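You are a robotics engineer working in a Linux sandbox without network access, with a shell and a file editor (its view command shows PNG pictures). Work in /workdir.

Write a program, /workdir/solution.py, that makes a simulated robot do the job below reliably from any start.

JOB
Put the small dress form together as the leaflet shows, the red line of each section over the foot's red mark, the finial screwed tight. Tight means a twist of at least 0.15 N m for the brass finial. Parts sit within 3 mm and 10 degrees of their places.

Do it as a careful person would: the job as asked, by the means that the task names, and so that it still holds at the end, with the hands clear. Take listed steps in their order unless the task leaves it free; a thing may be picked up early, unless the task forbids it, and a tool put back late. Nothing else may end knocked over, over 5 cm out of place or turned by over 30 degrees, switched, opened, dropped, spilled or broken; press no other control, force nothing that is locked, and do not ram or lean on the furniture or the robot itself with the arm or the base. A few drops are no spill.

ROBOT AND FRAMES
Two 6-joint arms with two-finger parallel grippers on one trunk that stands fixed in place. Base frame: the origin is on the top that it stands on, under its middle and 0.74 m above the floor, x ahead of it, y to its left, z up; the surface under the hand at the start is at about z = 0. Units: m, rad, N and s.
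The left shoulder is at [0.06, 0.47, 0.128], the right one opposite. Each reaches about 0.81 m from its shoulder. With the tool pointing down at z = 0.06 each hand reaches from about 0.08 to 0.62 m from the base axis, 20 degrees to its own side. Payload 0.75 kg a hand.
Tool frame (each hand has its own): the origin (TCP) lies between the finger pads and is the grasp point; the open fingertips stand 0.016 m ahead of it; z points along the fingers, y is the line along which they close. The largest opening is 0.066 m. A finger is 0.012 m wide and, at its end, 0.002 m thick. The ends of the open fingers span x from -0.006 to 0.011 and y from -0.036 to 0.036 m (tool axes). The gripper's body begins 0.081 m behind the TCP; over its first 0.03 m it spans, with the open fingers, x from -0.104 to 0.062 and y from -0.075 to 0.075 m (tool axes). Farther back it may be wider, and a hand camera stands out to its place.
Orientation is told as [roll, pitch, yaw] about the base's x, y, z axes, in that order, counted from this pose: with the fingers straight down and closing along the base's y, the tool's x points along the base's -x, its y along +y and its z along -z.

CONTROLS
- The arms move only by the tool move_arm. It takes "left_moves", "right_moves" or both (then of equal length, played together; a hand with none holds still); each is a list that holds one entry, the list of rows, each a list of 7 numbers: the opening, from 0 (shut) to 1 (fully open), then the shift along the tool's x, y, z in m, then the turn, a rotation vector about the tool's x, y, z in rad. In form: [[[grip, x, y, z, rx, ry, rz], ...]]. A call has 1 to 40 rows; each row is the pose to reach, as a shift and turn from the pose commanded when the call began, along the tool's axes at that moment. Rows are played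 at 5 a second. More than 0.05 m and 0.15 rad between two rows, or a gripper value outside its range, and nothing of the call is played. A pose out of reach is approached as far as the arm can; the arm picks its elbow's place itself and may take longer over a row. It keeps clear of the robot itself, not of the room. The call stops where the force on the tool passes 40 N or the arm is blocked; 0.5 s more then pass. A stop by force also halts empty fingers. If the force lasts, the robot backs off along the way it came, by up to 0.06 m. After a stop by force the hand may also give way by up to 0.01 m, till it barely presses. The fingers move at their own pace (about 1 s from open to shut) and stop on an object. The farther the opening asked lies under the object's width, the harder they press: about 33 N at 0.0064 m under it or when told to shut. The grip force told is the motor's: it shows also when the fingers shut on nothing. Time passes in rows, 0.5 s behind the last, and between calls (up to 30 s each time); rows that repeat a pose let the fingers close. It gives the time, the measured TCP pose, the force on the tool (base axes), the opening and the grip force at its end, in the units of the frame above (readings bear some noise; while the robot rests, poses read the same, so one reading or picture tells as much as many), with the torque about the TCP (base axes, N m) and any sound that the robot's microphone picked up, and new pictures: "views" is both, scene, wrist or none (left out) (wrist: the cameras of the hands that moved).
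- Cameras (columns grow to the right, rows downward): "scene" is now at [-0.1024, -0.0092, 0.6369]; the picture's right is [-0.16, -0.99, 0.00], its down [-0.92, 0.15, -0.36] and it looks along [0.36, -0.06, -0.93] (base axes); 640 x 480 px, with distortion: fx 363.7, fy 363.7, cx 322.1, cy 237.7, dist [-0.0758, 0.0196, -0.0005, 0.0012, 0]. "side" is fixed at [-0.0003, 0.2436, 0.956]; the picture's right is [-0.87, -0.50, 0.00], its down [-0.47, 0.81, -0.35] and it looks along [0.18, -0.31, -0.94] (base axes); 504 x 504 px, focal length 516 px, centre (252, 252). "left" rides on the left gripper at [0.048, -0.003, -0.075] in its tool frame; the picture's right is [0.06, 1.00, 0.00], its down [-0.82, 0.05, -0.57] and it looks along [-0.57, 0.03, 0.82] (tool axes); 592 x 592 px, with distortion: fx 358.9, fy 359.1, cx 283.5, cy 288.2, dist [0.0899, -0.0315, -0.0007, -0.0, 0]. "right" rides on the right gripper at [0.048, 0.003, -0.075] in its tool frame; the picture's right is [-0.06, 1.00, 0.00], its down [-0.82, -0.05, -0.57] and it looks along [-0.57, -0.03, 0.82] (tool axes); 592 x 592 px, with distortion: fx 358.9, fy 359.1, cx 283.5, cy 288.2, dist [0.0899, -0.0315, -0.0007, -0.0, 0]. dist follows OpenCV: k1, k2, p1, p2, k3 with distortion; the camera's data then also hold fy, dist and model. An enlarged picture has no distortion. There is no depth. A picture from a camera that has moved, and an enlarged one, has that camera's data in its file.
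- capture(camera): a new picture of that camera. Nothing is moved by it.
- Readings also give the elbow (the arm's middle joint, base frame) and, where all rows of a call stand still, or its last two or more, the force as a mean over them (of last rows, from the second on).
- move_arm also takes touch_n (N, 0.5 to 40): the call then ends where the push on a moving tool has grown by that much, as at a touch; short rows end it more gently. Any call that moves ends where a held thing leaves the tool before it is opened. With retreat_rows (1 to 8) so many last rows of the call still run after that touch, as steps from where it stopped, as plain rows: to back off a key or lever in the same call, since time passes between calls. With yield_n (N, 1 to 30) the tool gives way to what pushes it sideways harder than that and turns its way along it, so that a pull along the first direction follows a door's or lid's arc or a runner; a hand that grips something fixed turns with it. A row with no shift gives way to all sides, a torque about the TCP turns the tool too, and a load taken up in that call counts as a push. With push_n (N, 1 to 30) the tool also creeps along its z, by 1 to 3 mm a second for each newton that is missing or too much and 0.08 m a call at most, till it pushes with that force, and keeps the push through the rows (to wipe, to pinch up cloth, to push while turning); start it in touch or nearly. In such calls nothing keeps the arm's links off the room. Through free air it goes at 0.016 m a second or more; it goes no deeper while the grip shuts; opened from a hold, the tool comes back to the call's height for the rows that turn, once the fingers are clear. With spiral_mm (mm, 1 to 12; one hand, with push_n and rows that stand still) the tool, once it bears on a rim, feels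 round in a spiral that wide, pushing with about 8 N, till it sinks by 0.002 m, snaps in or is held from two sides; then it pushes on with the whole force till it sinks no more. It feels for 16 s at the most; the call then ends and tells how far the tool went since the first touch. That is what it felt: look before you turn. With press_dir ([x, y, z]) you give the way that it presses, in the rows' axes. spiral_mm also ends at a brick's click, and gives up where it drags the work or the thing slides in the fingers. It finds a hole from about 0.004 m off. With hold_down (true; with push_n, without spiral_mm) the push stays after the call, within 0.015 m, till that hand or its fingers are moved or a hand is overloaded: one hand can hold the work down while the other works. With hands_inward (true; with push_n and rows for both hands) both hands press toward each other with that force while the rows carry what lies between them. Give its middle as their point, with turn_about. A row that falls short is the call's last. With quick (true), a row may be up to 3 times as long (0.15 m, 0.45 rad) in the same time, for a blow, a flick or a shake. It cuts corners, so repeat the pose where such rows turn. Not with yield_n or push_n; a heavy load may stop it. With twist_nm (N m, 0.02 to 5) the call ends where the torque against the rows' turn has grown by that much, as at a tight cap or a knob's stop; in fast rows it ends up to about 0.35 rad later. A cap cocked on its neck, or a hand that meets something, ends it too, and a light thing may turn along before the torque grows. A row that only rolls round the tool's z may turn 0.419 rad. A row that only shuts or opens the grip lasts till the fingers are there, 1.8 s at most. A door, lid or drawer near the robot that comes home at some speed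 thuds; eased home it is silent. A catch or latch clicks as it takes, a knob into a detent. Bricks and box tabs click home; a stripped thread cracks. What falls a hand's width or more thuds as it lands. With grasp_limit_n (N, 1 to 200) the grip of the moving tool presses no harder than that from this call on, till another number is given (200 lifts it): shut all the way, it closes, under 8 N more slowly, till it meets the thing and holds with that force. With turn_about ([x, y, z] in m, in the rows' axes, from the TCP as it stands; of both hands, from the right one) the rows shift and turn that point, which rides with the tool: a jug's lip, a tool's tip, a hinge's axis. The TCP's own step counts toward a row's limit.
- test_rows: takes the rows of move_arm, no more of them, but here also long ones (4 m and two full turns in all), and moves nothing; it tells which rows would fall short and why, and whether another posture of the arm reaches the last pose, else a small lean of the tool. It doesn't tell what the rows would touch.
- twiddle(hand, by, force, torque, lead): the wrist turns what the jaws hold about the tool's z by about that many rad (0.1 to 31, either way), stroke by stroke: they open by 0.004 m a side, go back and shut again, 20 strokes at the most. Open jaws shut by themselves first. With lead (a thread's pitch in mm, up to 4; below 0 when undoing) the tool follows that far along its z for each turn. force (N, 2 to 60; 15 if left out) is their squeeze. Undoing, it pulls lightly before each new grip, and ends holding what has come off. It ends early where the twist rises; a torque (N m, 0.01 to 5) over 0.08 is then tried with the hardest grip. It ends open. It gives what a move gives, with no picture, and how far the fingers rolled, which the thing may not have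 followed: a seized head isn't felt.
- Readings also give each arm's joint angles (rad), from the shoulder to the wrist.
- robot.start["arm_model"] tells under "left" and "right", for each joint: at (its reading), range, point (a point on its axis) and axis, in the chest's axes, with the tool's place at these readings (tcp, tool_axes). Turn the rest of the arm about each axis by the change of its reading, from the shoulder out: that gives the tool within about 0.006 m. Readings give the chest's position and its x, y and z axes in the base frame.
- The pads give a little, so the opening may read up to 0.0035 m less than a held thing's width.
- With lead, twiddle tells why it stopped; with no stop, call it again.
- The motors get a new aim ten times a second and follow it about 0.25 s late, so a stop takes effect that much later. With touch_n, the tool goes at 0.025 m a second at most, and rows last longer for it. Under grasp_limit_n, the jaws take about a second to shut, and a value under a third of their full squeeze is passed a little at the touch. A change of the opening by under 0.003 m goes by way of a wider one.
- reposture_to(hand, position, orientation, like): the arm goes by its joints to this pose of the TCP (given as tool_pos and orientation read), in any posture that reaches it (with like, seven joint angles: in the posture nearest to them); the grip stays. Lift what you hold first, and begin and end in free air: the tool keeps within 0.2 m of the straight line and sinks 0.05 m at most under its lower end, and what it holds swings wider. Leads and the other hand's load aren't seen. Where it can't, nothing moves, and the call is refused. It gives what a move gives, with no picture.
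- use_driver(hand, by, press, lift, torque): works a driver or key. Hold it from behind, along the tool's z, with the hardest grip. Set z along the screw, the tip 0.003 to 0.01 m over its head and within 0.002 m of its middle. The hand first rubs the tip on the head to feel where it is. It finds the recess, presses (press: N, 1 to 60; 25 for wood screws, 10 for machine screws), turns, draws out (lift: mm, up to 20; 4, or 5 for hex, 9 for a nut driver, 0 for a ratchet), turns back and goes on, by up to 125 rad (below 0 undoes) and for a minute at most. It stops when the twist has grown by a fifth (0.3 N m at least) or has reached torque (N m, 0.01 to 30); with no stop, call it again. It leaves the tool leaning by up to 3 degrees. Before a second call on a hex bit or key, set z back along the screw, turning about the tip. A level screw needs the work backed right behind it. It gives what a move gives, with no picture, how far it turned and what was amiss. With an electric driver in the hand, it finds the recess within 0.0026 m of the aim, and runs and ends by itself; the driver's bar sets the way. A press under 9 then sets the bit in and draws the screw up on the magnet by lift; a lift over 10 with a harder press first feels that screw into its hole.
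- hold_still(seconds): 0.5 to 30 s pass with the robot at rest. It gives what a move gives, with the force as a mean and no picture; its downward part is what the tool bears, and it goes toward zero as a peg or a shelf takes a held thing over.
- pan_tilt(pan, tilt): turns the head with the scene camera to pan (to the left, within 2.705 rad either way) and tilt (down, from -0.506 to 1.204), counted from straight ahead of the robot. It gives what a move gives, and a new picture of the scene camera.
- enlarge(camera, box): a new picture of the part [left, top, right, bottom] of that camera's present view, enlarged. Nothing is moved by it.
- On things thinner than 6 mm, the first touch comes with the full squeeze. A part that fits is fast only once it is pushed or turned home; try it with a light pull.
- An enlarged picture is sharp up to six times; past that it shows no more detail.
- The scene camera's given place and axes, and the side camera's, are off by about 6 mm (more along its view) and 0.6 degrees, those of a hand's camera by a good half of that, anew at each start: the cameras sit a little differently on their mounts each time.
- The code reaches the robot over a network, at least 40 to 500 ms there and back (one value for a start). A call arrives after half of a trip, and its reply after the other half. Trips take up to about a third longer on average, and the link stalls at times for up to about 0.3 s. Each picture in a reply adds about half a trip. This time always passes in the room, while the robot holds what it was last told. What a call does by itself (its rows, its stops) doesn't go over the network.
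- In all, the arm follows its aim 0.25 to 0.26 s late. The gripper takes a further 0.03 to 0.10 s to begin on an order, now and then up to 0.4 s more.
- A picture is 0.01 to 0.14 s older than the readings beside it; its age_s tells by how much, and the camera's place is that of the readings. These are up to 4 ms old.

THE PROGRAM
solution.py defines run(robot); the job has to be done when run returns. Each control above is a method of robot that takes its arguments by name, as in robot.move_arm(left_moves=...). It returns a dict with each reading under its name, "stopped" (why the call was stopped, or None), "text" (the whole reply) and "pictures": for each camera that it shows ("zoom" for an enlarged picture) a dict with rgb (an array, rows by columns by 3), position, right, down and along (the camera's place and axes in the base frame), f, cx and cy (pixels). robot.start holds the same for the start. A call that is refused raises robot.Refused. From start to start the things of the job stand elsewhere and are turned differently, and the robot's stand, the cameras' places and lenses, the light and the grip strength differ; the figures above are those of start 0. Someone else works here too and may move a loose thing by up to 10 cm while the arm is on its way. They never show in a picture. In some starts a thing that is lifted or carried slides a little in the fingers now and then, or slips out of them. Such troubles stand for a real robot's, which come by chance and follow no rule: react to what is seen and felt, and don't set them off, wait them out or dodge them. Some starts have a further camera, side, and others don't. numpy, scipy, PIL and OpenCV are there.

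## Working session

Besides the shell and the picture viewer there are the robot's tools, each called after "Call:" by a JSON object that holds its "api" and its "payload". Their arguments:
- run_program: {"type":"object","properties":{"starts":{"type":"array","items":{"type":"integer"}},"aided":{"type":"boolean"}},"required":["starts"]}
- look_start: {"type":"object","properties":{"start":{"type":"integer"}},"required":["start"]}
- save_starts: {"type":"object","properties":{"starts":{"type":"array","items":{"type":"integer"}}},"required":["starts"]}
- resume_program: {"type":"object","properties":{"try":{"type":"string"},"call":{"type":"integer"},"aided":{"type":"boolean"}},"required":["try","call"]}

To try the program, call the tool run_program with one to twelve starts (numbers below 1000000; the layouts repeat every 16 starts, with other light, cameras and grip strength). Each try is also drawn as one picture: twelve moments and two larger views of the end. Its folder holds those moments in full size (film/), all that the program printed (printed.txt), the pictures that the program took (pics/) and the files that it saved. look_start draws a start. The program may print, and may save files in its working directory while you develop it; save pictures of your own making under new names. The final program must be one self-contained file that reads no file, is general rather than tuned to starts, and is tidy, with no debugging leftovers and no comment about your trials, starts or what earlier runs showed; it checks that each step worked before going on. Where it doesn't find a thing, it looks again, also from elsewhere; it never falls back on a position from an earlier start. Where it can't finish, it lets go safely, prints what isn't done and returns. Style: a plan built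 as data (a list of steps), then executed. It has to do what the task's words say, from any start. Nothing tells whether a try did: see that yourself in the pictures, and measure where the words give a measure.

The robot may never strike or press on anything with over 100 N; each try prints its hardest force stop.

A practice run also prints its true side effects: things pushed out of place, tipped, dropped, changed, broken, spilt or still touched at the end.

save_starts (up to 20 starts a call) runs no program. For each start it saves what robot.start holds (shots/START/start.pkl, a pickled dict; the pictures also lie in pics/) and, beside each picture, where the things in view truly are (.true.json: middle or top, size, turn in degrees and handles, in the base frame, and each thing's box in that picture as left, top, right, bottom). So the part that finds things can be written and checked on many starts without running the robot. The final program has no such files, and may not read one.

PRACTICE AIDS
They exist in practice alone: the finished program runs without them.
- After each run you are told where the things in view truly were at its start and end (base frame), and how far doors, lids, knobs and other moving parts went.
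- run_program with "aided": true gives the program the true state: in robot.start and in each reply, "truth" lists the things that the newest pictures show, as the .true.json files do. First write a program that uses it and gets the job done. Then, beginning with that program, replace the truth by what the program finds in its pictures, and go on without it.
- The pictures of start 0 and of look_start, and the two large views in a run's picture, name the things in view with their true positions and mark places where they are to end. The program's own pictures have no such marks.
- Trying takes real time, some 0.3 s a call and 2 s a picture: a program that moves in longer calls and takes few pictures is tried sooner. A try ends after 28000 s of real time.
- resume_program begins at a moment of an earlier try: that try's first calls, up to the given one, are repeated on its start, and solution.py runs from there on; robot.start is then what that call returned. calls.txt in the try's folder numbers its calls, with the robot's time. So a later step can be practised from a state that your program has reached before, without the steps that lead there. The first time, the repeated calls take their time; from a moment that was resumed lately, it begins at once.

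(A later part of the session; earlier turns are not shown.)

View /workdir/tmp/a.png

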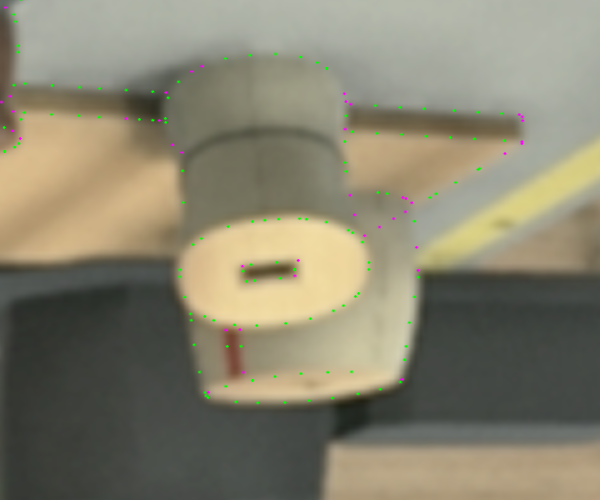

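```bash
cd /workdir; wc -l src/*.py; cat build.sh; cat tmp/ed.py; cat src/a_head.py src/b_shapes.py src/bb_belief.py src/c_things.py
```

```text
   120 src/a_head.py
   156 src/b_shapes.py
    93 src/bb_belief.py
    82 src/c_things.py
   209 src/e_fit.py
   123 src/f_find.py
   106 src/g_arm.py
   199 src/h_hand.py
   110 src/i_room.py
   221 src/j_cell.py
   196 src/k_holds.py
   257 src/m_work.py
   337 src/p_form.py
    46 src/z_plan.py
  2255 total
#!/bin/sh
export LC_ALL=C
if [ "$1" = final ]; then cat src/*.py > solution.py; else cat src/*.py $1 exp/wrap.py > solution.py; fi
python -m py_compile solution.py
import re
def sub(f,a,b,n=1):
    p='/workdir/src/'+f; s=open(p).read(); assert s.count(a)>=1,(f,a[:60]); assert n!=1 or s.count(a)==1,(f,'many',a[:60]); open(p,'w').write(s.replace(a,b))
def cut(f,a,b,new):
    """replace from the start of a up to (not including) b; b=None: to the end"""
    p='/workdir/src/'+f; s=open(p).read(); i=s.index(a); j=len(s) if b is None else s.index(b,i); open(p,'w').write(s[:i]+new+s[j:])
"""Assembles the small dress form as its leaflet shows."""
import itertools
from collections.abc import Callable
from contextlib import suppress
from dataclasses import dataclass
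from functools import cached_property

import cv2
import numpy as np
from scipy.interpolate import PchipInterpolator
from scipy.sparse.csgraph import dijkstra
from scipy.spatial import cKDTree
from scipy.spatial.transform import Rotation

MM = 0.001
DEG = np.pi / 180
UP = np.array([0.0, 0.0, 1.0])


# ---------------------------------------------------------------- geometry

def turn(vector):
    return cv2.Rodrigues(np.asarray(vector, float))[0]


def turn_of(R):
    return Rotation.from_matrix(R).as_rotvec()


def about_x(angle):
    c, s = np.cos(angle), np.sin(angle)
    return np.array([[1, 0, 0], [0, c, -s], [0, s, c]])


def about_y(angle):
    c, s = np.cos(angle), np.sin(angle)
    return np.array([[c, 0, s], [0, 1, 0], [-s, 0, c]])


def about_z(angle):
    c, s = np.cos(angle), np.sin(angle)
    return np.array([[c, -s, 0], [s, c, 0], [0, 0, 1]])


def pose(R=None, p=(0, 0, 0)):
    T = np.eye(4)
    if R is not None:
        T[:3, :3] = R
    T[:3, 3] = p
    return T


def inverse(T):
    return pose(T[:3, :3].T, -T[:3, :3].T @ T[:3, 3])


def apply(T, points):
    return np.asarray(points) @ T[:3, :3].T + T[:3, 3]


def shifted(T, shift):
    return pose(T[:3, :3], T[:3, 3] + shift)


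def nudged(T, twist):
    """T after a shift and a turn about its own origin, both in base axes."""
    return pose(turn(twist[3:]) @ T[:3, :3], T[:3, 3] + twist[:3])


def twist_between(A, B):
    return np.r_[B[:3, 3] - A[:3, 3], turn_of(B[:3, :3] @ A[:3, :3].T)]


def norm(v):
    return np.linalg.norm(v, axis=-1)


def unit(v):
    v = np.asarray(v, float)
    return v / np.maximum(norm(v), 1e-12)[..., None]


def wrap(angle, period=2 * np.pi):
    return (angle + period / 2) % period - period / 2


def heading(v):
    return np.arctan2(v[1], v[0])


def level(angle):
    return np.array([np.cos(angle), np.sin(angle), 0.0])


def angle_between(a, b):
    return np.arccos(np.clip(unit(a) @ unit(b), -1, 1))


def swing(a, b):
    """The smallest rotation that takes direction a to direction b."""
    return turn(unit(np.cross(a, b)) * angle_between(a, b))


def lever(reach):
    """Carries a twist about one point over to a point that lies so far from it."""
    L = np.eye(6)
    L[:3, 3:] = np.cross(reach, np.eye(3))
    return L


def scatter(T, shift, tilt, about):
    """The covariance of T's twist, if it may shift along and turn about the axes of another pose."""
    G = lever(T[:3, 3] - about[:3, 3]) @ np.kron(np.eye(2), about[:3, :3])
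    return G * np.r_[np.broadcast_to(shift, 3), np.broadcast_to(tilt, 3)] ** 2 @ G.T


def widest(covariance, reach):
    """The largest spread, in m, that a twist's covariance gives a point so far from its origin."""
    L = lever(reach)[:3]
    return np.sqrt(np.linalg.eigvalsh(L @ covariance @ L.T)[-1])


# ---------------------------------------------------------------- shapes

def thinned(points, spacing):
    points = points.reshape(-1, 3)
    return points[np.unique(np.round(points / spacing), axis=0, return_index=True)[1]]


class Lathe:
    """A round or oval solid. Rings in mm: z, half width, then half depths to the front (-y) and the back."""

    def __init__(self, rings, sharp=(), power=2.0):
        rings = np.array([(list(r) + [r[1]] * 2)[:4] for r in rings], float) * MM
        breaks = sorted({0, len(rings) - 1, *sharp})
        self.power, self.skins, profile = power, [], []
        angles = np.linspace(0, 2 * np.pi, 96, endpoint=False)
        for first, last in zip(breaks, breaks[1:]):
            part = rings[first:last + 1]
            along = np.r_[0, np.cumsum(norm(np.diff(part[:, :2], axis=0)))]
            dense = PchipInterpolator(along, part)(np.linspace(0, along[-1], int(along[-1] / MM) + 3))
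            points = self.surface(dense, angles)
            around = np.roll(points, -1, 1) - np.roll(points, 1, 1)
            self.skins.append((points, unit(np.cross(around, np.gradient(points, axis=0))), unit(around)))
            profile.append(dense)
        self.profile = np.vstack(profile)
        below = [np.tile(-UP, (len(angles), 1))] + [skin[1][-1] for skin in self.skins]
        above = [skin[1][0] for skin in self.skins] + [np.tile(UP, (len(angles), 1))]
        rims = [(skin[0][0], skin[2][0]) for skin in self.skins] + [(self.skins[-1][0][-1], self.skins[-1][2][-1])]
        self.edges = np.vstack([np.stack([*rim, a, b], 1) for rim, a, b in zip(rims, below, above)])
        wide = self.profile.max(0)
        self.box = np.array([[-wide[1], -wide[2], rings[0, 0]], [wide[1], wide[3], rings[-1, 0]]])

    def surface(self, rings, angles):
        c, s = np.cos(angles), np.sin(angles)
        scale = (abs(c) ** self.power + abs(s) ** self.power) ** (-1 / self.power)
        x, y = rings[:, 1:2] * c * scale, np.where(s < 0, rings[:, 2:3], rings[:, 3:4]) * s * scale
        return np.stack([x, y, rings[:, :1] + 0 * x], -1)

    def depth(self, X):
        """About how deep points lie inside; negative outside."""
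        x, y, z = np.moveaxis(X, -1, 0)
        wide, front, back = (np.interp(z, self.profile[:, 0], self.profile[:, k]) for k in (1, 2, 3))
        deep = np.where(y < 0, front, back)
        radius = (abs(x / wide) ** self.power + abs(y / deep) ** self.power) ** (1 / self.power)
        return np.minimum((1 - radius) * deep, np.minimum(z - self.box[0, 2], self.box[1, 2] - z))

    def outline(self, eye):
        """Points where the smooth sides turn away from the eye, and the outline's direction there."""
        found = []
        for points, normals, _ in self.skins:
            facing = np.sum(normals * (eye - points), -1)
            for axis in (0, 1):
                beside = np.roll(facing, -1, axis)
                cross = facing * beside < 0
                if axis == 0:
                    cross[-1] = False
                t = (facing[cross] / (facing[cross] - beside[cross]))[:, None]
                X, N = (a[cross] * (1 - t) + np.roll(a, -1, axis)[cross] * t for a in (points, normals))
                found.append(np.stack([X, unit(np.cross(N, eye - X)), N, N], 1))
        return np.vstack(found)

    def cloud(self, spacing):
        """Points on the convex hull."""
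        z, sizes = self.profile[:, 0], self.profile[:, 1:]
        heights = np.linspace(z[0], z[-1], int(np.ptp(z) / MM) + 2)
        t = (heights[:, None, None] - z[:, None]) / (z - z[:, None] + 1e-12)
        chords = sizes[:, None] + t[..., None] * (sizes - sizes[:, None])
        hull = np.c_[heights, np.where((abs(t - 0.5) < 0.501)[..., None], chords, 0).max((1, 2))]
        ends = [hull[k] * [1, s, s, s] for k in (0, -1) for s in np.arange(0, 1, MM / hull[k, 1])]
        return thinned(self.surface(np.vstack([hull, ends]), np.arange(0, 2 * np.pi, 0.02)), spacing)


class Prism:
    """A solid of rectangular rings in mm: z and a half width, or z, x0, x1, y0, y1."""

    def __init__(self, rings, hollow=False):
        self.rings = np.array([r if len(r) == 5 else (r[0], -r[1], r[1], -r[1], r[1]) for r in rings], float) * MM
        corners = np.array([[(x0, y0, z), (x1, y0, z), (x1, y1, z), (x0, y1, z)] for z, x0, x1, y0, y1 in self.rings])
        around = np.roll(corners, -1, 1) - corners
        sides = unit(np.cross(around[:-1], np.diff(corners, axis=0))) * (-1 if hollow else 1)
        faces = np.concatenate([np.tile(-UP, (1, 4, 1)), sides, np.tile(UP, (1, 4, 1))])
        lines = [(corners[i, k], around[i, k], faces[i, k], faces[i + 1, k])
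                 for i in range(len(corners)) for k in range(4)]
        if not hollow:
            lines += [(corners[i, k], corners[i + 1, k] - corners[i, k], sides[i, k - 1], sides[i, k])
                      for i in range(len(sides)) for k in range(4)]
        self.edges = np.array([(start + run * (j + 0.5) / n, unit(run), a, b) for start, run, a, b in lines
                               for n in [int(np.clip(norm(run) / MM, 1, 150))] for j in range(n)])
        self.corners, self.box = corners, np.array([corners.min((0, 1)), corners.max((0, 1))])

    def side_depth(self, X):
        x, y, z = np.moveaxis(X, -1, 0)
        x0, x1, y0, y1 = (np.interp(z, self.rings[:, 0], self.rings[:, k]) for k in (1, 2, 3, 4))
        return np.minimum(np.minimum(x - x0, x1 - x), np.minimum(y - y0, y1 - y))

    def depth(self, X):
        return np.minimum(self.side_depth(X), np.minimum(X[..., 2] - self.box[0, 2], self.box[1, 2] - X[..., 2]))

    def outline(self, eye):
        return np.zeros((0, 4, 3))

    def cloud(self, spacing):
        """Points on the faces."""
        c = self.corners
        sides = [(c[i, k - 1], c[i, k], c[i + 1, k], c[i + 1, k - 1]) for i in range(len(c) - 1) for k in range(4)]
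        points = []
        for a, b, d, e in [c[0], c[-1], *sides]:
            u = np.linspace(0, 1, int(max(norm(b - a), norm(d - e)) / spacing) + 2)[:, None, None]
            v = np.linspace(0, 1, int(norm(e - a) / spacing) + 2)[:, None]
            points.append(((a + u * (b - a)) * (1 - v) + (e + u * (d - e)) * v).reshape(-1, 3))
        return thinned(np.vstack(points), spacing / 2)


class Shape:
    """Solids with perhaps a square hole along z and a red line down the front of the first solid."""

    def __init__(self, solids, hole=None, red=0.0, spacing=2.5 * MM):
        self.solids, self.hole, self.red = solids, hole, np.zeros((0, 4, 3))
        edges = [s.edges for s in solids] + ([hole.edges] if hole else [])
        if red:
            angles = -np.pi / 2 + np.array([-red, 0, red])
            band = solids[0].surface(solids[0].profile, angles)
            run = unit(np.gradient(band, axis=0))
            normal = unit(np.cross([1, 0, 0], run[:, 1]))
            left, self.red, right = (np.stack([band[:, k], run[:, k], normal, normal], 1) for k in range(3))
            edges += [left, right]
        self.edges = np.vstack(edges)
        self.box = np.array([np.min([s.box[0] for s in solids], 0), np.max([s.box[1] for s in solids], 0)])
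        self.middle = self.box.mean(0)
        self.corners = np.array(list(itertools.product(*self.box.T)))
        self.height = self.box[1, 2]
        self.cloud = np.vstack([s.cloud(spacing) for s in solids])

    def facing(self, eye):
        """The edges and outlines that face the eye: rows of point, direction and the normals of both faces."""
        toward = unit(eye - self.edges[:, 0])
        front = np.sum(self.edges[:, 2:] * toward[:, None], -1).max(1) > 0.05
        return np.vstack([self.edges[front]] + [s.outline(eye) for s in self.solids])

    def hides(self, X, eye, margin):
        """Which of the points lie behind this shape, grown by the margin, as seen from the eye."""
        hidden = np.zeros(len(X), bool)
        ray = eye - X + 1e-9
        steps = np.linspace(0.1, 1, 18) ** 2
        for solid in self.solids:
            ends = (solid.box + [[-margin], [margin]] - X[:, None]) / ray[:, None]
            near, far = np.maximum(ends.min(1).max(1), 0), np.minimum(ends.max(1).min(1), 1)
            rows = np.flatnonzero((far > near) & ~hidden)
            if len(rows):
                P = X[rows, None] + ray[rows, None] * (near[rows, None] + (far - near)[rows, None] * steps)[..., None]
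                depth = solid.depth(P)
                if self.hole and margin < 0:
                    depth = np.minimum(depth, -self.hole.side_depth(P))
                hidden[rows] = depth.max(1) > -margin
        return hidden


# ---------------------------------------------------------------- what is believed of all poses

class Frame:
    """A pose that rides on its parent's. Its unknowns are a twist in its own axes."""
    size = 6

    def __init__(self, local, parent=None):
        self.local, self.parent = local, parent

    @property
    def T(self):
        return self.local if self.parent is None else self.parent.T @ self.local

    def slopes(self):
        return np.kron(np.eye(2), self.T[:3, :3])

    def nudge(self, step):
        self.local = self.local @ pose(turn(step[3:]), step[:3])


class Belief:
    """A Kalman filter over the errors of the arms and cameras and the poses of the things."""

    def __init__(self):
        self.slots, self.P = {}, np.zeros((0, 0))

    def add(self, frame, spreads=0.0):
        self.slots[frame] = slice(len(self.P), len(self.P) + frame.size)
        self.P = np.pad(self.P, (0, frame.size))
        self.fade(frame, 0, spreads)
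        return frame

    def slopes(self, frame, seen_from=None):
        """How the frame's twist, or its twist relative to another frame, changes with the unknowns."""
        J, origin = np.zeros((6, len(self.P))), frame.T[:3, 3]
        for link, sign in ((frame, 1), (seen_from, -1)):
            while link:
                J[:, self.slots[link]] += sign * lever(origin - link.T[:3, 3]) @ link.slopes()
                link = link.parent
        return J

    def covariance(self, frame, seen_from=None):
        J = self.slopes(frame, seen_from)
        return J @ self.P @ J.T

    def doubt(self, frame, seen_from, point):
        """The largest spread, in m, of a point of the frame relative to the other frame."""
        return widest(self.covariance(frame, seen_from), frame.T[:3, :3] @ point)

    def loosen(self, frame, shift, tilt, about):
        own = frame.slopes()
        self.P[self.slots[frame], self.slots[frame]] += own.T @ scatter(frame.T, shift, tilt, about) @ own

    def fade(self, frame, kept, spreads=0.0):
        """Lets what is known of the frame give way to fresh errors of these spreads."""
        slot = self.slots[frame]
        self.P[slot] *= kept
        self.P[:, slot] *= kept
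        self.P[slot, slot] += np.eye(frame.size) * np.square(spreads) * (1 - kept ** 2)

    def put(self, frame, T, parent=None):
        """Forgets what was known of the frame, and sets its pose."""
        self.fade(frame, 0)
        frame.parent, frame.local = parent, T if parent is None else inverse(parent.T) @ T

    def attach(self, frame, parent):
        """Lets the frame ride on another parent from now on."""
        F, T = np.eye(len(self.P)), frame.T
        F[self.slots[frame]] = frame.slopes().T @ self.slopes(frame, parent)
        self.P = F @ self.P @ F.T
        frame.parent, frame.local = parent, T if parent is None else inverse(parent.T) @ T

    def fuse(self, frame, seen_from, T, weight, pull=0.0):
        """Takes in that the frame lies at T, or a pull away, were the other frame right. The weight may be singular."""
        relative = T if seen_from is None else inverse(seen_from.T) @ T
        moved = np.zeros(len(self.P))
        for _ in range(3):
            J = self.slopes(frame, seen_from)
            gain = self.P @ J.T @ np.linalg.inv(np.eye(6) + weight @ J @ self.P @ J.T)
            miss = twist_between(frame.T, relative if seen_from is None else seen_from.T @ relative)
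            step = gain @ (weight @ (miss + J @ moved) + pull) - moved
            for link, slot in self.slots.items():
                link.nudge(step[slot])
            moved += step
        self.P = self.P - gain @ weight @ J @ self.P
        self.P = (self.P + self.P.T) / 2

    def pin(self, frame, seen_from, T, shift, tilt, about):
        """Takes in that the frame lies at T, to within these spreads along and about the axes of another pose."""
        G = np.linalg.inv(lever(frame.T[:3, 3] - about[:3, 3]) @ np.kron(np.eye(2), about[:3, :3]))
        self.fuse(frame, seen_from, T, G.T / np.r_[np.broadcast_to(shift, 3), np.broadcast_to(tilt, 3)] ** 2 @ G)


# ---------------------------------------------------------------- the things on the table
# Each has z up its axis from its underside, and its front (the red line) toward -y.

def bored(rings, sharp=(), power=2.0, red=0.0, floor=None):
    top = rings[-1][0]
    mouth = [(0, 7.9), (1.5, 6.4)] if floor is None else [(floor, 6.4)]
    return Shape([Lathe(rings, sharp, power)], Prism([*mouth, (top - 1.5, 6.4), (top, 7.9)], hollow=True), red)


SHAPES = {
    "foot": bored([(0, 57.7), (7.8, 58), (12, 55.1), (15.7, 38.1), (21.6, 21.8), (25.9, 17.9), (40, 18)],
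                  sharp=(1, 2, 5), red=0.1, floor=12),
    "pole": Shape([Prism([(0, 4.5), (3, 6), (258.2, 6), (261.8, 3.1)]), Lathe([(30, 17), (34, 17)]),
                   Lathe([(261.8, 2.9), (272.3, 2.9)])]),
    "column": bored([(0, 16), (3.8, 16), (7, 12.5), (12, 14.2), (18, 14.8), (24, 14.3), (29, 12.2), (32, 16), (36, 16)],
                    sharp=(1, 2, 6, 7)),
    "hip": bored([(0, 43.1, 26.7, 28.1), (9.9, 43.2, 26.5, 28.8), (19.8, 43.2, 26.5, 29), (29.7, 42, 26.2, 25.4),
                  (39.5, 39.4, 25.5, 23.3), (50, 35.1, 24.1, 23.6)], power=2.34, red=0.09),
    "waist": bored([(0, 35.1, 24.1, 23.5), (8.9, 31.6, 22.7, 19.8), (18.8, 29.6, 21.9, 19.9), (29.7, 31, 22.6, 20.7),
                    (42, 34.1, 24.9, 22.1)], power=2.34, red=0.09),
    "bust": bored([(0, 34.1, 24.9, 22), (9.9, 36, 29.1, 22.6), (21.8, 37.4, 32, 23.4), (33.6, 39, 30.3, 23.6),
                   (44.5, 41.5, 25.3, 22.7), (52.4, 45.1, 21, 19.7), (57.4, 44.4, 18.5, 18.2), (62.3, 39.5, 16.5, 16.7),
                   (66.3, 31.6, 15.3, 15.6), (71, 16.9, 14, 14.6)], power=2.34, red=0.09),
    "neck": bored([(0, 13.5), (10, 12.6), (20, 13.6)]),
    "plate": bored([(0, 15), (0.8, 15.9), (8, 16), (9, 15)], sharp=(1, 2)),
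    "finial": Shape([Lathe([(0, 9.7), (3, 10), (5.3, 8.1), (9, 11.4), (13, 13.4), (17, 13.1), (20, 13.2), (23, 10.3),
                            (26, 6), (30.4, 2.3)], sharp=(1, 2))]),
    "section board": Shape([Prism([(0.3, -95, 95, -135, 135), (7.8, -95, 95, -135, 135)])], spacing=4 * MM),
    "pole board": Shape([Prism([(0.3, -85, 85, -145, 145), (7.8, -85, 85, -145, 145)])], spacing=4 * MM),
    "leaflet": Shape([Prism([(0, -210, 210, -95, -94), (265, -210, 210, 52, 53)])], spacing=8 * MM),
}
RESTS = Shape([Prism([(z + end, -20, 20, -20, -6) for end in (-6, 6)]) for z in (78.5, 214.5)])  # in the pole's frame

# Brightness, redness and yellowness as logarithms relative to the table's: lowest and highest.
COLOURS = {
    "black": ((-2.0, -0.14, -0.13), (-0.35, 0.04, 0.05)),
    "wood": ((-0.4, 0.12, 0.18), (0.5, 0.25, 0.34)),
    "canvas": ((-0.55, -0.01, 0.065), (0.45, 0.09, 0.17)),
    "dark wood": ((-1.2, 0.14, 0.06), (-0.3, 0.45, 0.33)),
    "brass": ((-1.0, 0.13, 0.38), (0.4, 0.4, 1.5)),
    "red": ((-1.2, 0.5, -0.2), (0.3, 2.0, 0.3)),
    "paper": ((0.25, -0.06, -0.14), (1.2, 0.06, 0.06)),
    "steel": ((-0.7, -0.08, -0.1), (0.8, 0.05, 0.04)),
}


@dataclass
class Looks:
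    """The colour that marks a thing and all that it shows, the tilts it can rest in and its turns to try (degrees)."""
    mark: str
    colours: tuple
    tilts: tuple
    turns: range


BOARD = Looks("wood", ("wood", "canvas"), (0,), range(0, 180, 2))
SECTION = Looks("canvas", ("canvas", "wood", "red", "black"), (0, 90, -90, 180), range(0, 360, 18))
TURNED_WOOD = Looks("dark wood", ("dark wood", "black"), (0, 90), range(0, 180, 18))
LOOKS = {
    "foot": Looks("black", ("black", "red"), (0,), range(0, 360, 10)),
    "pole": Looks("brass", ("steel", "brass"), (90,), range(0, 360, 2)),
    "bust": SECTION, "hip": SECTION, "waist": SECTION, "column": TURNED_WOOD, "plate": TURNED_WOOD,
    "finial": Looks("brass", ("brass",), (0, 76, 139), range(0, 360, 24)),
    "neck": Looks("canvas", ("canvas", "wood", "black"), (0, 90), range(0, 180, 18)),
    "section board": BOARD, "pole board": BOARD,
    "leaflet": Looks("paper", ("paper",), (0,), range(-150, -30, 3)),
}
FLAT = ("foot", "section board", "pole board", "leaflet")
TABLE = np.array([[-0.07, -0.55], [0.66, 0.55]])


class Thing(Frame):
    def __init__(self, name):
        super().__init__(np.eye(4))
        self.name, self.shape, self.looks = name, SHAPES[name], LOOKS[name]
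        self.found, self.front, self.failed = False, 0.0, []

    @property
    def middle(self):
        return apply(self.T, self.shape.middle)
```

```bash
cd /workdir; cat src/e_fit.py src/f_find.py
```

```text
# ---------------------------------------------------------------- fitting shapes to pictures

def told_pose(picture):
    u, _, vt = np.linalg.svd(np.array([picture["right"], picture["down"], picture["along"]]).T)
    return pose(u @ vt, picture["position"])


def undistorted(picture):
    rgb = np.ascontiguousarray(picture["rgb"])
    if "dist" not in picture:
        return rgb
    lens, pinhole = (np.array([[picture["f"], 0, picture["cx"] - 0.5], [0, picture[fy], picture["cy"] - 0.5], [0, 0, 1]])
                     for fy in ("fy", "f"))
    maps = cv2.initUndistortRectifyMap(lens, np.array(picture["dist"]), None, pinhole, rgb.shape[1::-1], cv2.CV_32FC1)
    return cv2.remap(rgb, *maps, cv2.INTER_CUBIC, borderMode=cv2.BORDER_REPLICATE)


def stitched(tiles):
    """One picture from enlarged ones of a camera that stood still."""
    f = tiles[0]["f"]
    ends = np.array([(np.array([[0, 0], t["rgb"].shape[1::-1]]) - [t["cx"], t["cy"]]) * f / t["f"] for t in tiles])
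    centre, size = -ends[:, 0].min(0) - 8, (np.ptp(ends, axis=(0, 1)) - 16).astype(int)
    rgb = np.zeros((size[1], size[0], 3), np.uint8)
    for border in (cv2.BORDER_REPLICATE, cv2.BORDER_TRANSPARENT):
        for tile in tiles:
            scale = f / tile["f"]
            warp = np.c_[np.eye(2) * scale, centre - 0.5 - scale * (np.array([tile["cx"], tile["cy"]]) - 0.5)]
            cv2.warpAffine(np.ascontiguousarray(tile["rgb"]), warp, tuple(size.tolist()), rgb, cv2.INTER_LINEAR, border)
    return dict(tiles[0], rgb=rgb, cx=centre[0], cy=centre[1])


@dataclass
class Sighting:
    """A pose fitted to a picture, the edges' weight and pull on it, and the share of the points that lie on edges."""
    T: np.ndarray
    weight: np.ndarray
    pull: np.ndarray
    share: float
    count: int


class View:
    """A picture and the frame of the camera that took it."""

    def __init__(self, picture, camera):
        self.camera, self.f, self.rgb = camera, picture["f"], undistorted(picture)
        self.centre = np.array([picture["cx"], picture["cy"]]) - 0.5
        self.size = np.array(self.rgb.shape[1::-1])
        r, g, b = np.moveaxis(np.log(cv2.GaussianBlur(self.rgb.astype(np.float32), (0, 0), 0.7) + 25), -1, 0)
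        self.tones = np.dstack([(r + g + b) / 3, (r - g) * 1.5, (g - b) * 1.2])
        self.grain = 1.5 * np.median(norm(np.diff(self.tones[::4], axis=1))) + 0.002
        self.maps = {}

    @property
    def eye(self):
        return self.camera.T[:3, 3]

    def scale(self, X):
        """Pixels to the metre at this point."""
        return self.f / max(apply(inverse(self.camera.T), X)[2], 0.02)

    def project(self, X):
        Y = apply(inverse(self.camera.T), X)
        return self.f * Y[..., :2] / np.maximum(Y[..., 2:], 1e-3) + self.centre

    def ray(self, pixel):
        flat = (np.asarray(pixel) - self.centre) / self.f
        return unit(np.concatenate([flat, np.ones_like(flat[..., :1])], -1) @ self.camera.T[:3, :3].T)

    def at_height(self, pixel, z):
        ray = self.ray(pixel)
        return self.eye + ray * (z - self.eye[2]) / ray[..., 2:]

    def inside(self, pixels, border=3):
        return np.all((pixels > border) & (pixels < self.size - 1 - border), -1)

    def sample(self, image, pixels):
        at = pixels.astype(np.float32).reshape(len(pixels), -1, 2)
        values = cv2.remap(image, at, None, cv2.INTER_LINEAR, borderMode=cv2.BORDER_REPLICATE)
        return values.reshape(pixels.shape[:-1] + image.shape[2:])

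    @cached_property
    def shades(self):
        r, g, b = np.moveaxis(np.log(cv2.GaussianBlur(self.rgb.astype(np.float32), (0, 0), 1) + 8), -1, 0)
        shades = np.dstack([(r + g + b) / 3, r - g, g - b])
        some = shades[::6, ::6].reshape(-1, 3)
        grey = (norm(some[:, 1:] - [0, 0.05]) < 0.14) & (some[:, 0] > 4.3)
        return shades - (np.median(some[grey], 0) if grey.sum() > 100 else np.float32([4.8, 0, 0.05]))

    def colour(self, pixels, *names):
        """How far, from 0 to 1, the picture shows one of these colours there."""
        shades = self.sample(self.shades, pixels)
        within = [np.minimum(shades - COLOURS[name][0], COLOURS[name][1] - shades) / [0.15, 0.04, 0.04] for name in names]
        return np.clip(0.7 + np.min(within, -1), 0, 1).max(0) * self.inside(pixels, 0)

    def trace(self, shape, T, hiders=(), spacing=5):
        """Points and directions, in the shape's frame, of its edges that this picture should show."""
        rows = shape.facing(apply(inverse(T), self.eye))
        X = apply(T, rows[:, 0])
        pixels = self.project(X)
        along = self.project(X + rows[:, 1] @ T[:3, :3].T * MM) - pixels
        shown = np.flatnonzero(self.inside(pixels) & (norm(along) * norm(X - self.eye) > 0.15 * self.f * MM))
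        shown = shown[in_sight(X[shown], self.eye, [(shape, T, -0.12 * MM), *hiders])]
        cells = (pixels[shown] // spacing) @ [3, 30000] + np.arctan2(*along[shown].T) % np.pi // (np.pi / 3)
        return rows[shown[np.unique(cells, return_index=True)[1]], :2]

    def lay(self, T, trace):
        """The traced points in the base frame and in the picture, and their normals in the picture."""
        X = apply(T, trace[:, 0])
        pixels = self.project(X)
        along = unit(self.project(X + trace[:, 1] @ T[:3, :3].T * 1e-4) - pixels)
        return X, pixels, along[:, ::-1] * [1, -1]

    def edges_across(self, pixels, normals, reach):
        """The offsets and the clearness of the edges that cross each normal."""
        steps = np.arange(-reach - 2, reach + 3)
        aside = normals[:, ::-1] * [1, -1]
        places = pixels[:, None] + normals[:, None] * steps[:, None]
        strips = np.array([self.sample(self.tones, places + k * aside[:, None]) for k in (-2, 0, 2)])
        across = norm(np.gradient(strips.mean(0), axis=1))
        lengthwise = norm(strips[2] - strips[0]) / 4
        before, here, after = across[:, :-2], across[:, 1:-1], across[:, 2:]
        peak = (here > before) & (here >= after) & (here > 2 * lengthwise[:, 1:-1]) & self.inside(places[:, 1:-1], 1)
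        offsets = steps[1:-1] + 0.5 * (before - after) / np.minimum(before - 2 * here + after, -1e-9)
        strength = np.maximum(here - self.grain, 0)
        return np.where(peak, offsets, 0), peak * strength / (strength + 2.5 * self.grain)

    def line_maps(self, cell):
        """For eight directions, how clearly an edge of it passes through or beside each cell of the picture."""
        if cell not in self.maps:
            gx, gy = (cv2.Sobel(self.tones, cv2.CV_32F, *k, scale=1 / 8) for k in ((1, 0), (0, 1)))
            double = np.sum(gx * gx - gy * gy, -1) + 2j * np.sum(gx * gy, -1)
            strength = np.maximum(np.sqrt(abs(double)) - 1.5 * self.grain, 0)
            strength, angle = strength / (strength + 3 * self.grain), np.angle(double)
            square = np.ones((cell, cell), np.uint8)
            maps = [cv2.dilate((strength * np.clip(3 * np.cos(angle - k * np.pi / 4) - 1.8, 0, 1)).astype(np.float32),
                               square)[cell // 2::cell, cell // 2::cell] for k in range(8)]
            self.maps[cell] = [np.pad(cv2.GaussianBlur(m, (0, 0), 0.6), 60) for m in maps]
        return self.maps[cell]

    def colour_map(self, cell, names):
        if (cell, names) not in self.maps:
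            pixels = np.dstack(np.meshgrid(*(np.arange(cell // 2, size, cell) for size in self.size)))
            self.maps[cell, names] = np.pad(self.colour(pixels, *names).astype(np.float32), 60)
        return self.maps[cell, names]

    def slide(self, T, trace, reach, coarseness=0.9 * MM, patches=()):
        """The pose, shifted across the view by up to the reach, that lays the most points on edges, and its score.

        Patches of pixels, colours and a weight add to the score where they come to lie on those colours.
        """
        X, pixels, normals = self.lay(T, trace[::len(trace) // 200 + 1])
        middle = X.mean(0)
        cell = int(np.clip(round(self.scale(middle) * coarseness), 2, 6))
        n = int(np.clip(reach * self.scale(middle) / cell, 1, 59))

        def gathered(maps, pixels):
            spots = (np.clip(pixels + 0.5, 0, self.size - 1) // cell).astype(int) + 60
            return sum(m[y - n:y + n + 1, x - n:x + n + 1] for m, (x, y) in zip(maps, spots)) / len(spots)

        kinds = np.round(np.arctan2(normals[:, 1], normals[:, 0]) * 8 / np.pi).astype(int) % 8
        score = gathered([self.line_maps(cell)[k] for k in kinds], pixels)
        for patch, names, weight in patches:
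            score += weight * gathered(itertools.repeat(self.colour_map(cell, names)), patch)
        gy, gx = np.mgrid[-n:n + 1, -n:n + 1]
        best = np.argmax(score * (1 - 0.1 * (gx ** 2 + gy ** 2) / n ** 2))
        ray = self.ray(self.project(middle) + cell * np.array([gx.flat[best], gy.flat[best]]))
        return shifted(T, self.eye + ray * norm(middle - self.eye) - middle), score.flat[best]

    def edge_terms(self, T, trace, spread):
        """The weight of the twist that would bring the traced points onto their likeliest edges, and its pull."""
        X, pixels, normals = self.lay(T, trace)
        offsets, clearness = self.edges_across(pixels, normals, int(2.5 * spread) + 1)
        likely = clearness * np.exp(-0.5 * (offsets / spread) ** 2)
        misses, trust = offsets[np.arange(len(X)), likely.argmax(1)], likely.max(1) ** 2 / (likely.sum(1) + 0.05)
        R = self.camera.T[:3, :3]
        Y = (X - self.eye) @ R
        slope = np.c_[normals, -np.sum(normals * Y[:, :2], 1) / Y[:, 2]] * self.f / Y[:, 2:] @ R.T
        J = np.c_[slope, np.cross(X - T[:3, 3], slope)]
        noise = 0.4 + 0.15 * spread ** 2 + (0.15 * MM * self.f / Y[:, 2]) ** 2
        weighted = J.T * trust / noise * min(1, 60 / len(X))
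        return weighted @ J, weighted @ misses

    def fit(self, shape, T, prior, covariance, hiders=(), spreads=(8, 5, 3, 2, 1.3, 1.3)):
        """Moves the shape from T till its edges lie on the picture's, held toward a prior pose."""
        for round_, spread in enumerate(spreads):
            if round_ % 2 == 0:
                trace = self.trace(shape, T, hiders)
            if len(trace) < 8:
                return Sighting(T, np.zeros((6, 6)), np.zeros(6), 0.0, 0)
            for _ in range(2):
                weight, pull = self.edge_terms(T, trace, spread)
                step = np.linalg.solve(np.eye(6) + covariance @ weight, covariance @ pull + twist_between(T, prior))
                T, pull = nudged(T, step), pull - weight @ step
        X, pixels, normals = self.lay(T, trace)
        offsets, clearness = self.edges_across(pixels, normals, 3)
        near = abs(offsets) < 0.8 + 0.2 * MM * self.scale(X.mean(0))
        return Sighting(T, weight, pull, float(np.minimum(2 * clearness * near, 1).max(1).mean()), len(trace))


def in_sight(X, eye, hiders):
    """Which points none of the hiders (shape, pose, margin) hides from the eye."""
    clear = np.ones(len(X), bool)
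    for shape, T, margin in hiders:
        local = inverse(T)
        clear[clear] = ~shape.hides(apply(local, X[clear]), apply(local, eye), margin)
    return clear


# ---------------------------------------------------------------- finding things

HALF_TURN = pose(about_z(np.pi))


def red_vote(view, shape, T, hiders):
    """Millimetres of the red line that show where they should, less those that face the camera well and don't."""
    X = apply(T, shape.red[:, 0])
    facing = np.sum(shape.red[:, 2] @ T[:3, :3].T * unit(view.eye - X), 1)
    shown = np.flatnonzero((facing > 0.2) & view.inside(view.project(X)))
    shown = shown[in_sight(X[shown], view.eye, [(shape, T, -0.3 * MM), *hiders])]
    if not len(shown):
        return 0.0
    across = X[shown, None] + np.outer([-3, -1.5, 0, 1.5, 3], T[:3, 0]) * MM
    red = view.colour(view.project(across), "red").max(1)
    return red.sum() - (np.sum(facing[shown] > 0.5) if red.sum() < 3 else 0)


def mark_of(thing, tilt):
    """What gives the thing away at this tilt: a colour or the hole, its place on the thing and its radius."""
    if thing.looks.mark == "canvas" and tilt in (0, 180):
        return "hole", UP * thing.shape.height * (tilt == 0), 6 * MM
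    box = thing.shape.solids[1].box if thing.name == "pole" else thing.shape.box
    return thing.looks.mark, box.mean(0), np.sort(box[1] - box[0])[1] / 2


def seeds(view, mark, radius, height, hiders, count=5):
    """Places at this height where the mark gathers at about its size."""
    step = max(2 * MM, radius / 20)
    grid = np.stack(np.meshgrid(*(np.arange(a, b, step) for a, b in TABLE.T), [height]), -1)[:, :, 0]
    pixels = view.project(grid)

    def blur(values, size):
        return cv2.GaussianBlur(values.astype(np.float32), (0, 0), size / step)

    if mark == "hole":
        light, wood = blur(view.sample(view.shades, pixels)[..., 0], MM), blur(view.colour(pixels, "wood"), MM)
        ring = [np.round(level(a)[:2] * 11 * MM / step).astype(int) for a in np.arange(12) * np.pi / 6]
        light_around, wood_around = (np.array([np.roll(m, k, (0, 1)) for k in ring]) for m in (light, wood))
        gathered = (light_around.mean(0) - 0.5 * light_around.std(0) - blur(light, 3 * MM) - 0.15) * wood_around.mean(0)
    else:
        marked = view.colour(pixels, mark)
        gathered = blur(marked, 0.55 * radius) - 2 * blur(marked, 2 * radius)
    peaks = (gathered == cv2.dilate(gathered, np.ones([int(2 * radius / step) | 1] * 2, np.uint8))) & (gathered > 0.03)
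    places = grid[peaks][np.argsort(-gathered[peaks])]
    return places[in_sight(places + 0.03 * (places - view.eye), view.eye, hiders) | (radius > 0.05)][:count]


def rest_spreads(thing, T):
    """How far a thing that was just found may be from where it seems, as the arguments of scatter."""
    middle = pose(None, apply(T, thing.shape.middle))
    if thing.name in FLAT:
        return np.array([20, 20, 0.3]) * MM, np.array([0.1, 0.1, 20]) * DEG, middle
    return np.array([20, 20, 5]) * MM, np.array([4 if thing.name == "pole" else 10] * 2 + [30]) * DEG, middle


def leaning(thing):
    """The upset of a thing that leans on a board's edge in another way than is believed."""
    return 3 * MM, np.array([11, 11, 8]) * DEG, pose(None, thing.middle)


def pushed(thing):
    """The upset of a flat thing that someone has pushed over the table."""
    return np.array([35, 35, 0.1]) * MM, np.array([0.1, 0.1, 12]) * DEG, pose(None, thing.middle)


def patches(view, thing, T):
    """Pixels just inside the thing's outline, which should show its colours, and just outside, which shouldn't."""
    shape = thing.shape
    cloud = shape.solids[0].corners.reshape(-1, 3) if thing.name == "pole" else shape.cloud[::len(shape.cloud) // 500 + 1]
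    hull = cv2.convexHull(view.project(apply(T, cloud)).astype(np.float32))[:, 0]
    loop = np.vstack([hull, hull[:1]])
    run = np.r_[0, np.cumsum(norm(np.diff(loop, axis=0)))]
    rim = np.stack([np.interp(np.arange(40) * run[-1] / 40, run, loop[:, k]) for k in (0, 1)], 1)
    outward = unit(np.roll(rim, -1, 0) - np.roll(rim, 1, 0))[:, ::-1] * [1, -1]
    aside = outward * view.scale(T[:3, 3]) * (3 * MM + 0.02 * np.ptp(shape.box, axis=0)[0])
    return [(rim - aside, thing.looks.colours, 0.5), (rim + aside, (thing.looks.mark,), -0.5)]


def likeness(view, thing, sighting, hiders):
    """How well edges, colours and the red line agree with the thing in that pose."""
    if sighting.count < 20:
        return 0.0
    within, without = (view.colour(patch[view.inside(patch) | ~view.inside(patch).any()], *names).mean()
                       for patch, names, _ in patches(view, thing, sighting.T))
    return (sighting.share * min(1, (within - without) / 0.6)
            + 0.06 * np.tanh(red_vote(view, thing.shape, sighting.T, hiders) / 15))


def laid_out(view, thing, R, spot, place, reach):
    """The score and the pose of the thing, turned so, where it fits best with its spot about at the place."""
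    T, score = pose(R, place - R @ spot), 0.0
    for _ in range(1 + (reach > 40 * MM)):
        trace = view.trace(thing.shape, T, spacing=4)
        if len(trace) > 20:
            T, score = view.slide(T, trace, reach, 2 * MM + reach / 25, patches(view, thing, T))
            T = pose(R, view.at_height(view.project(apply(T, spot)), place[2]) - R @ spot)
    return score, T


def refined(view, thing, T, hiders, slack):
    """Likeness and pose of the thing, fitted from T on. Slack is the covariance that the camera's error adds."""
    sighting = view.fit(thing.shape, T, T, scatter(T, *rest_spreads(thing, T)) + slack(T), hiders)
    tilt = angle_between(sighting.T[:3, 2], UP) / DEG
    off = min(abs(tilt - abs(resting)) for resting in thing.looks.tilts) * DEG
    return likeness(view, thing, sighting, hiders) - 0.04 * (tilt > 45) - 0.5 * off ** 2, sighting.T


def candidates(view, thing, hiders, slack):
    """Likeness and pose of the thing wherever it may be."""
    results = []
    for tilt in thing.looks.tilts:
        mark, spot, radius = mark_of(thing, tilt)
        tipped = about_x(tilt * DEG)
        height = spot @ tipped[2] - (thing.shape.cloud @ tipped[2]).min() + (0 if thing.name in FLAT else 5 * MM)
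        for place in seeds(view, mark, radius, height, hiders):
            tried = [laid_out(view, thing, about_z(yaw * DEG) @ tipped, spot, place, 4 * MM + 0.5 * radius)
                     for yaw in thing.looks.turns]
            results += [refined(view, thing, T, hiders, slack)
                        for score, T in sorted(tried, key=lambda t: -t[0])[:3] if score > 0.4]
    return results
```

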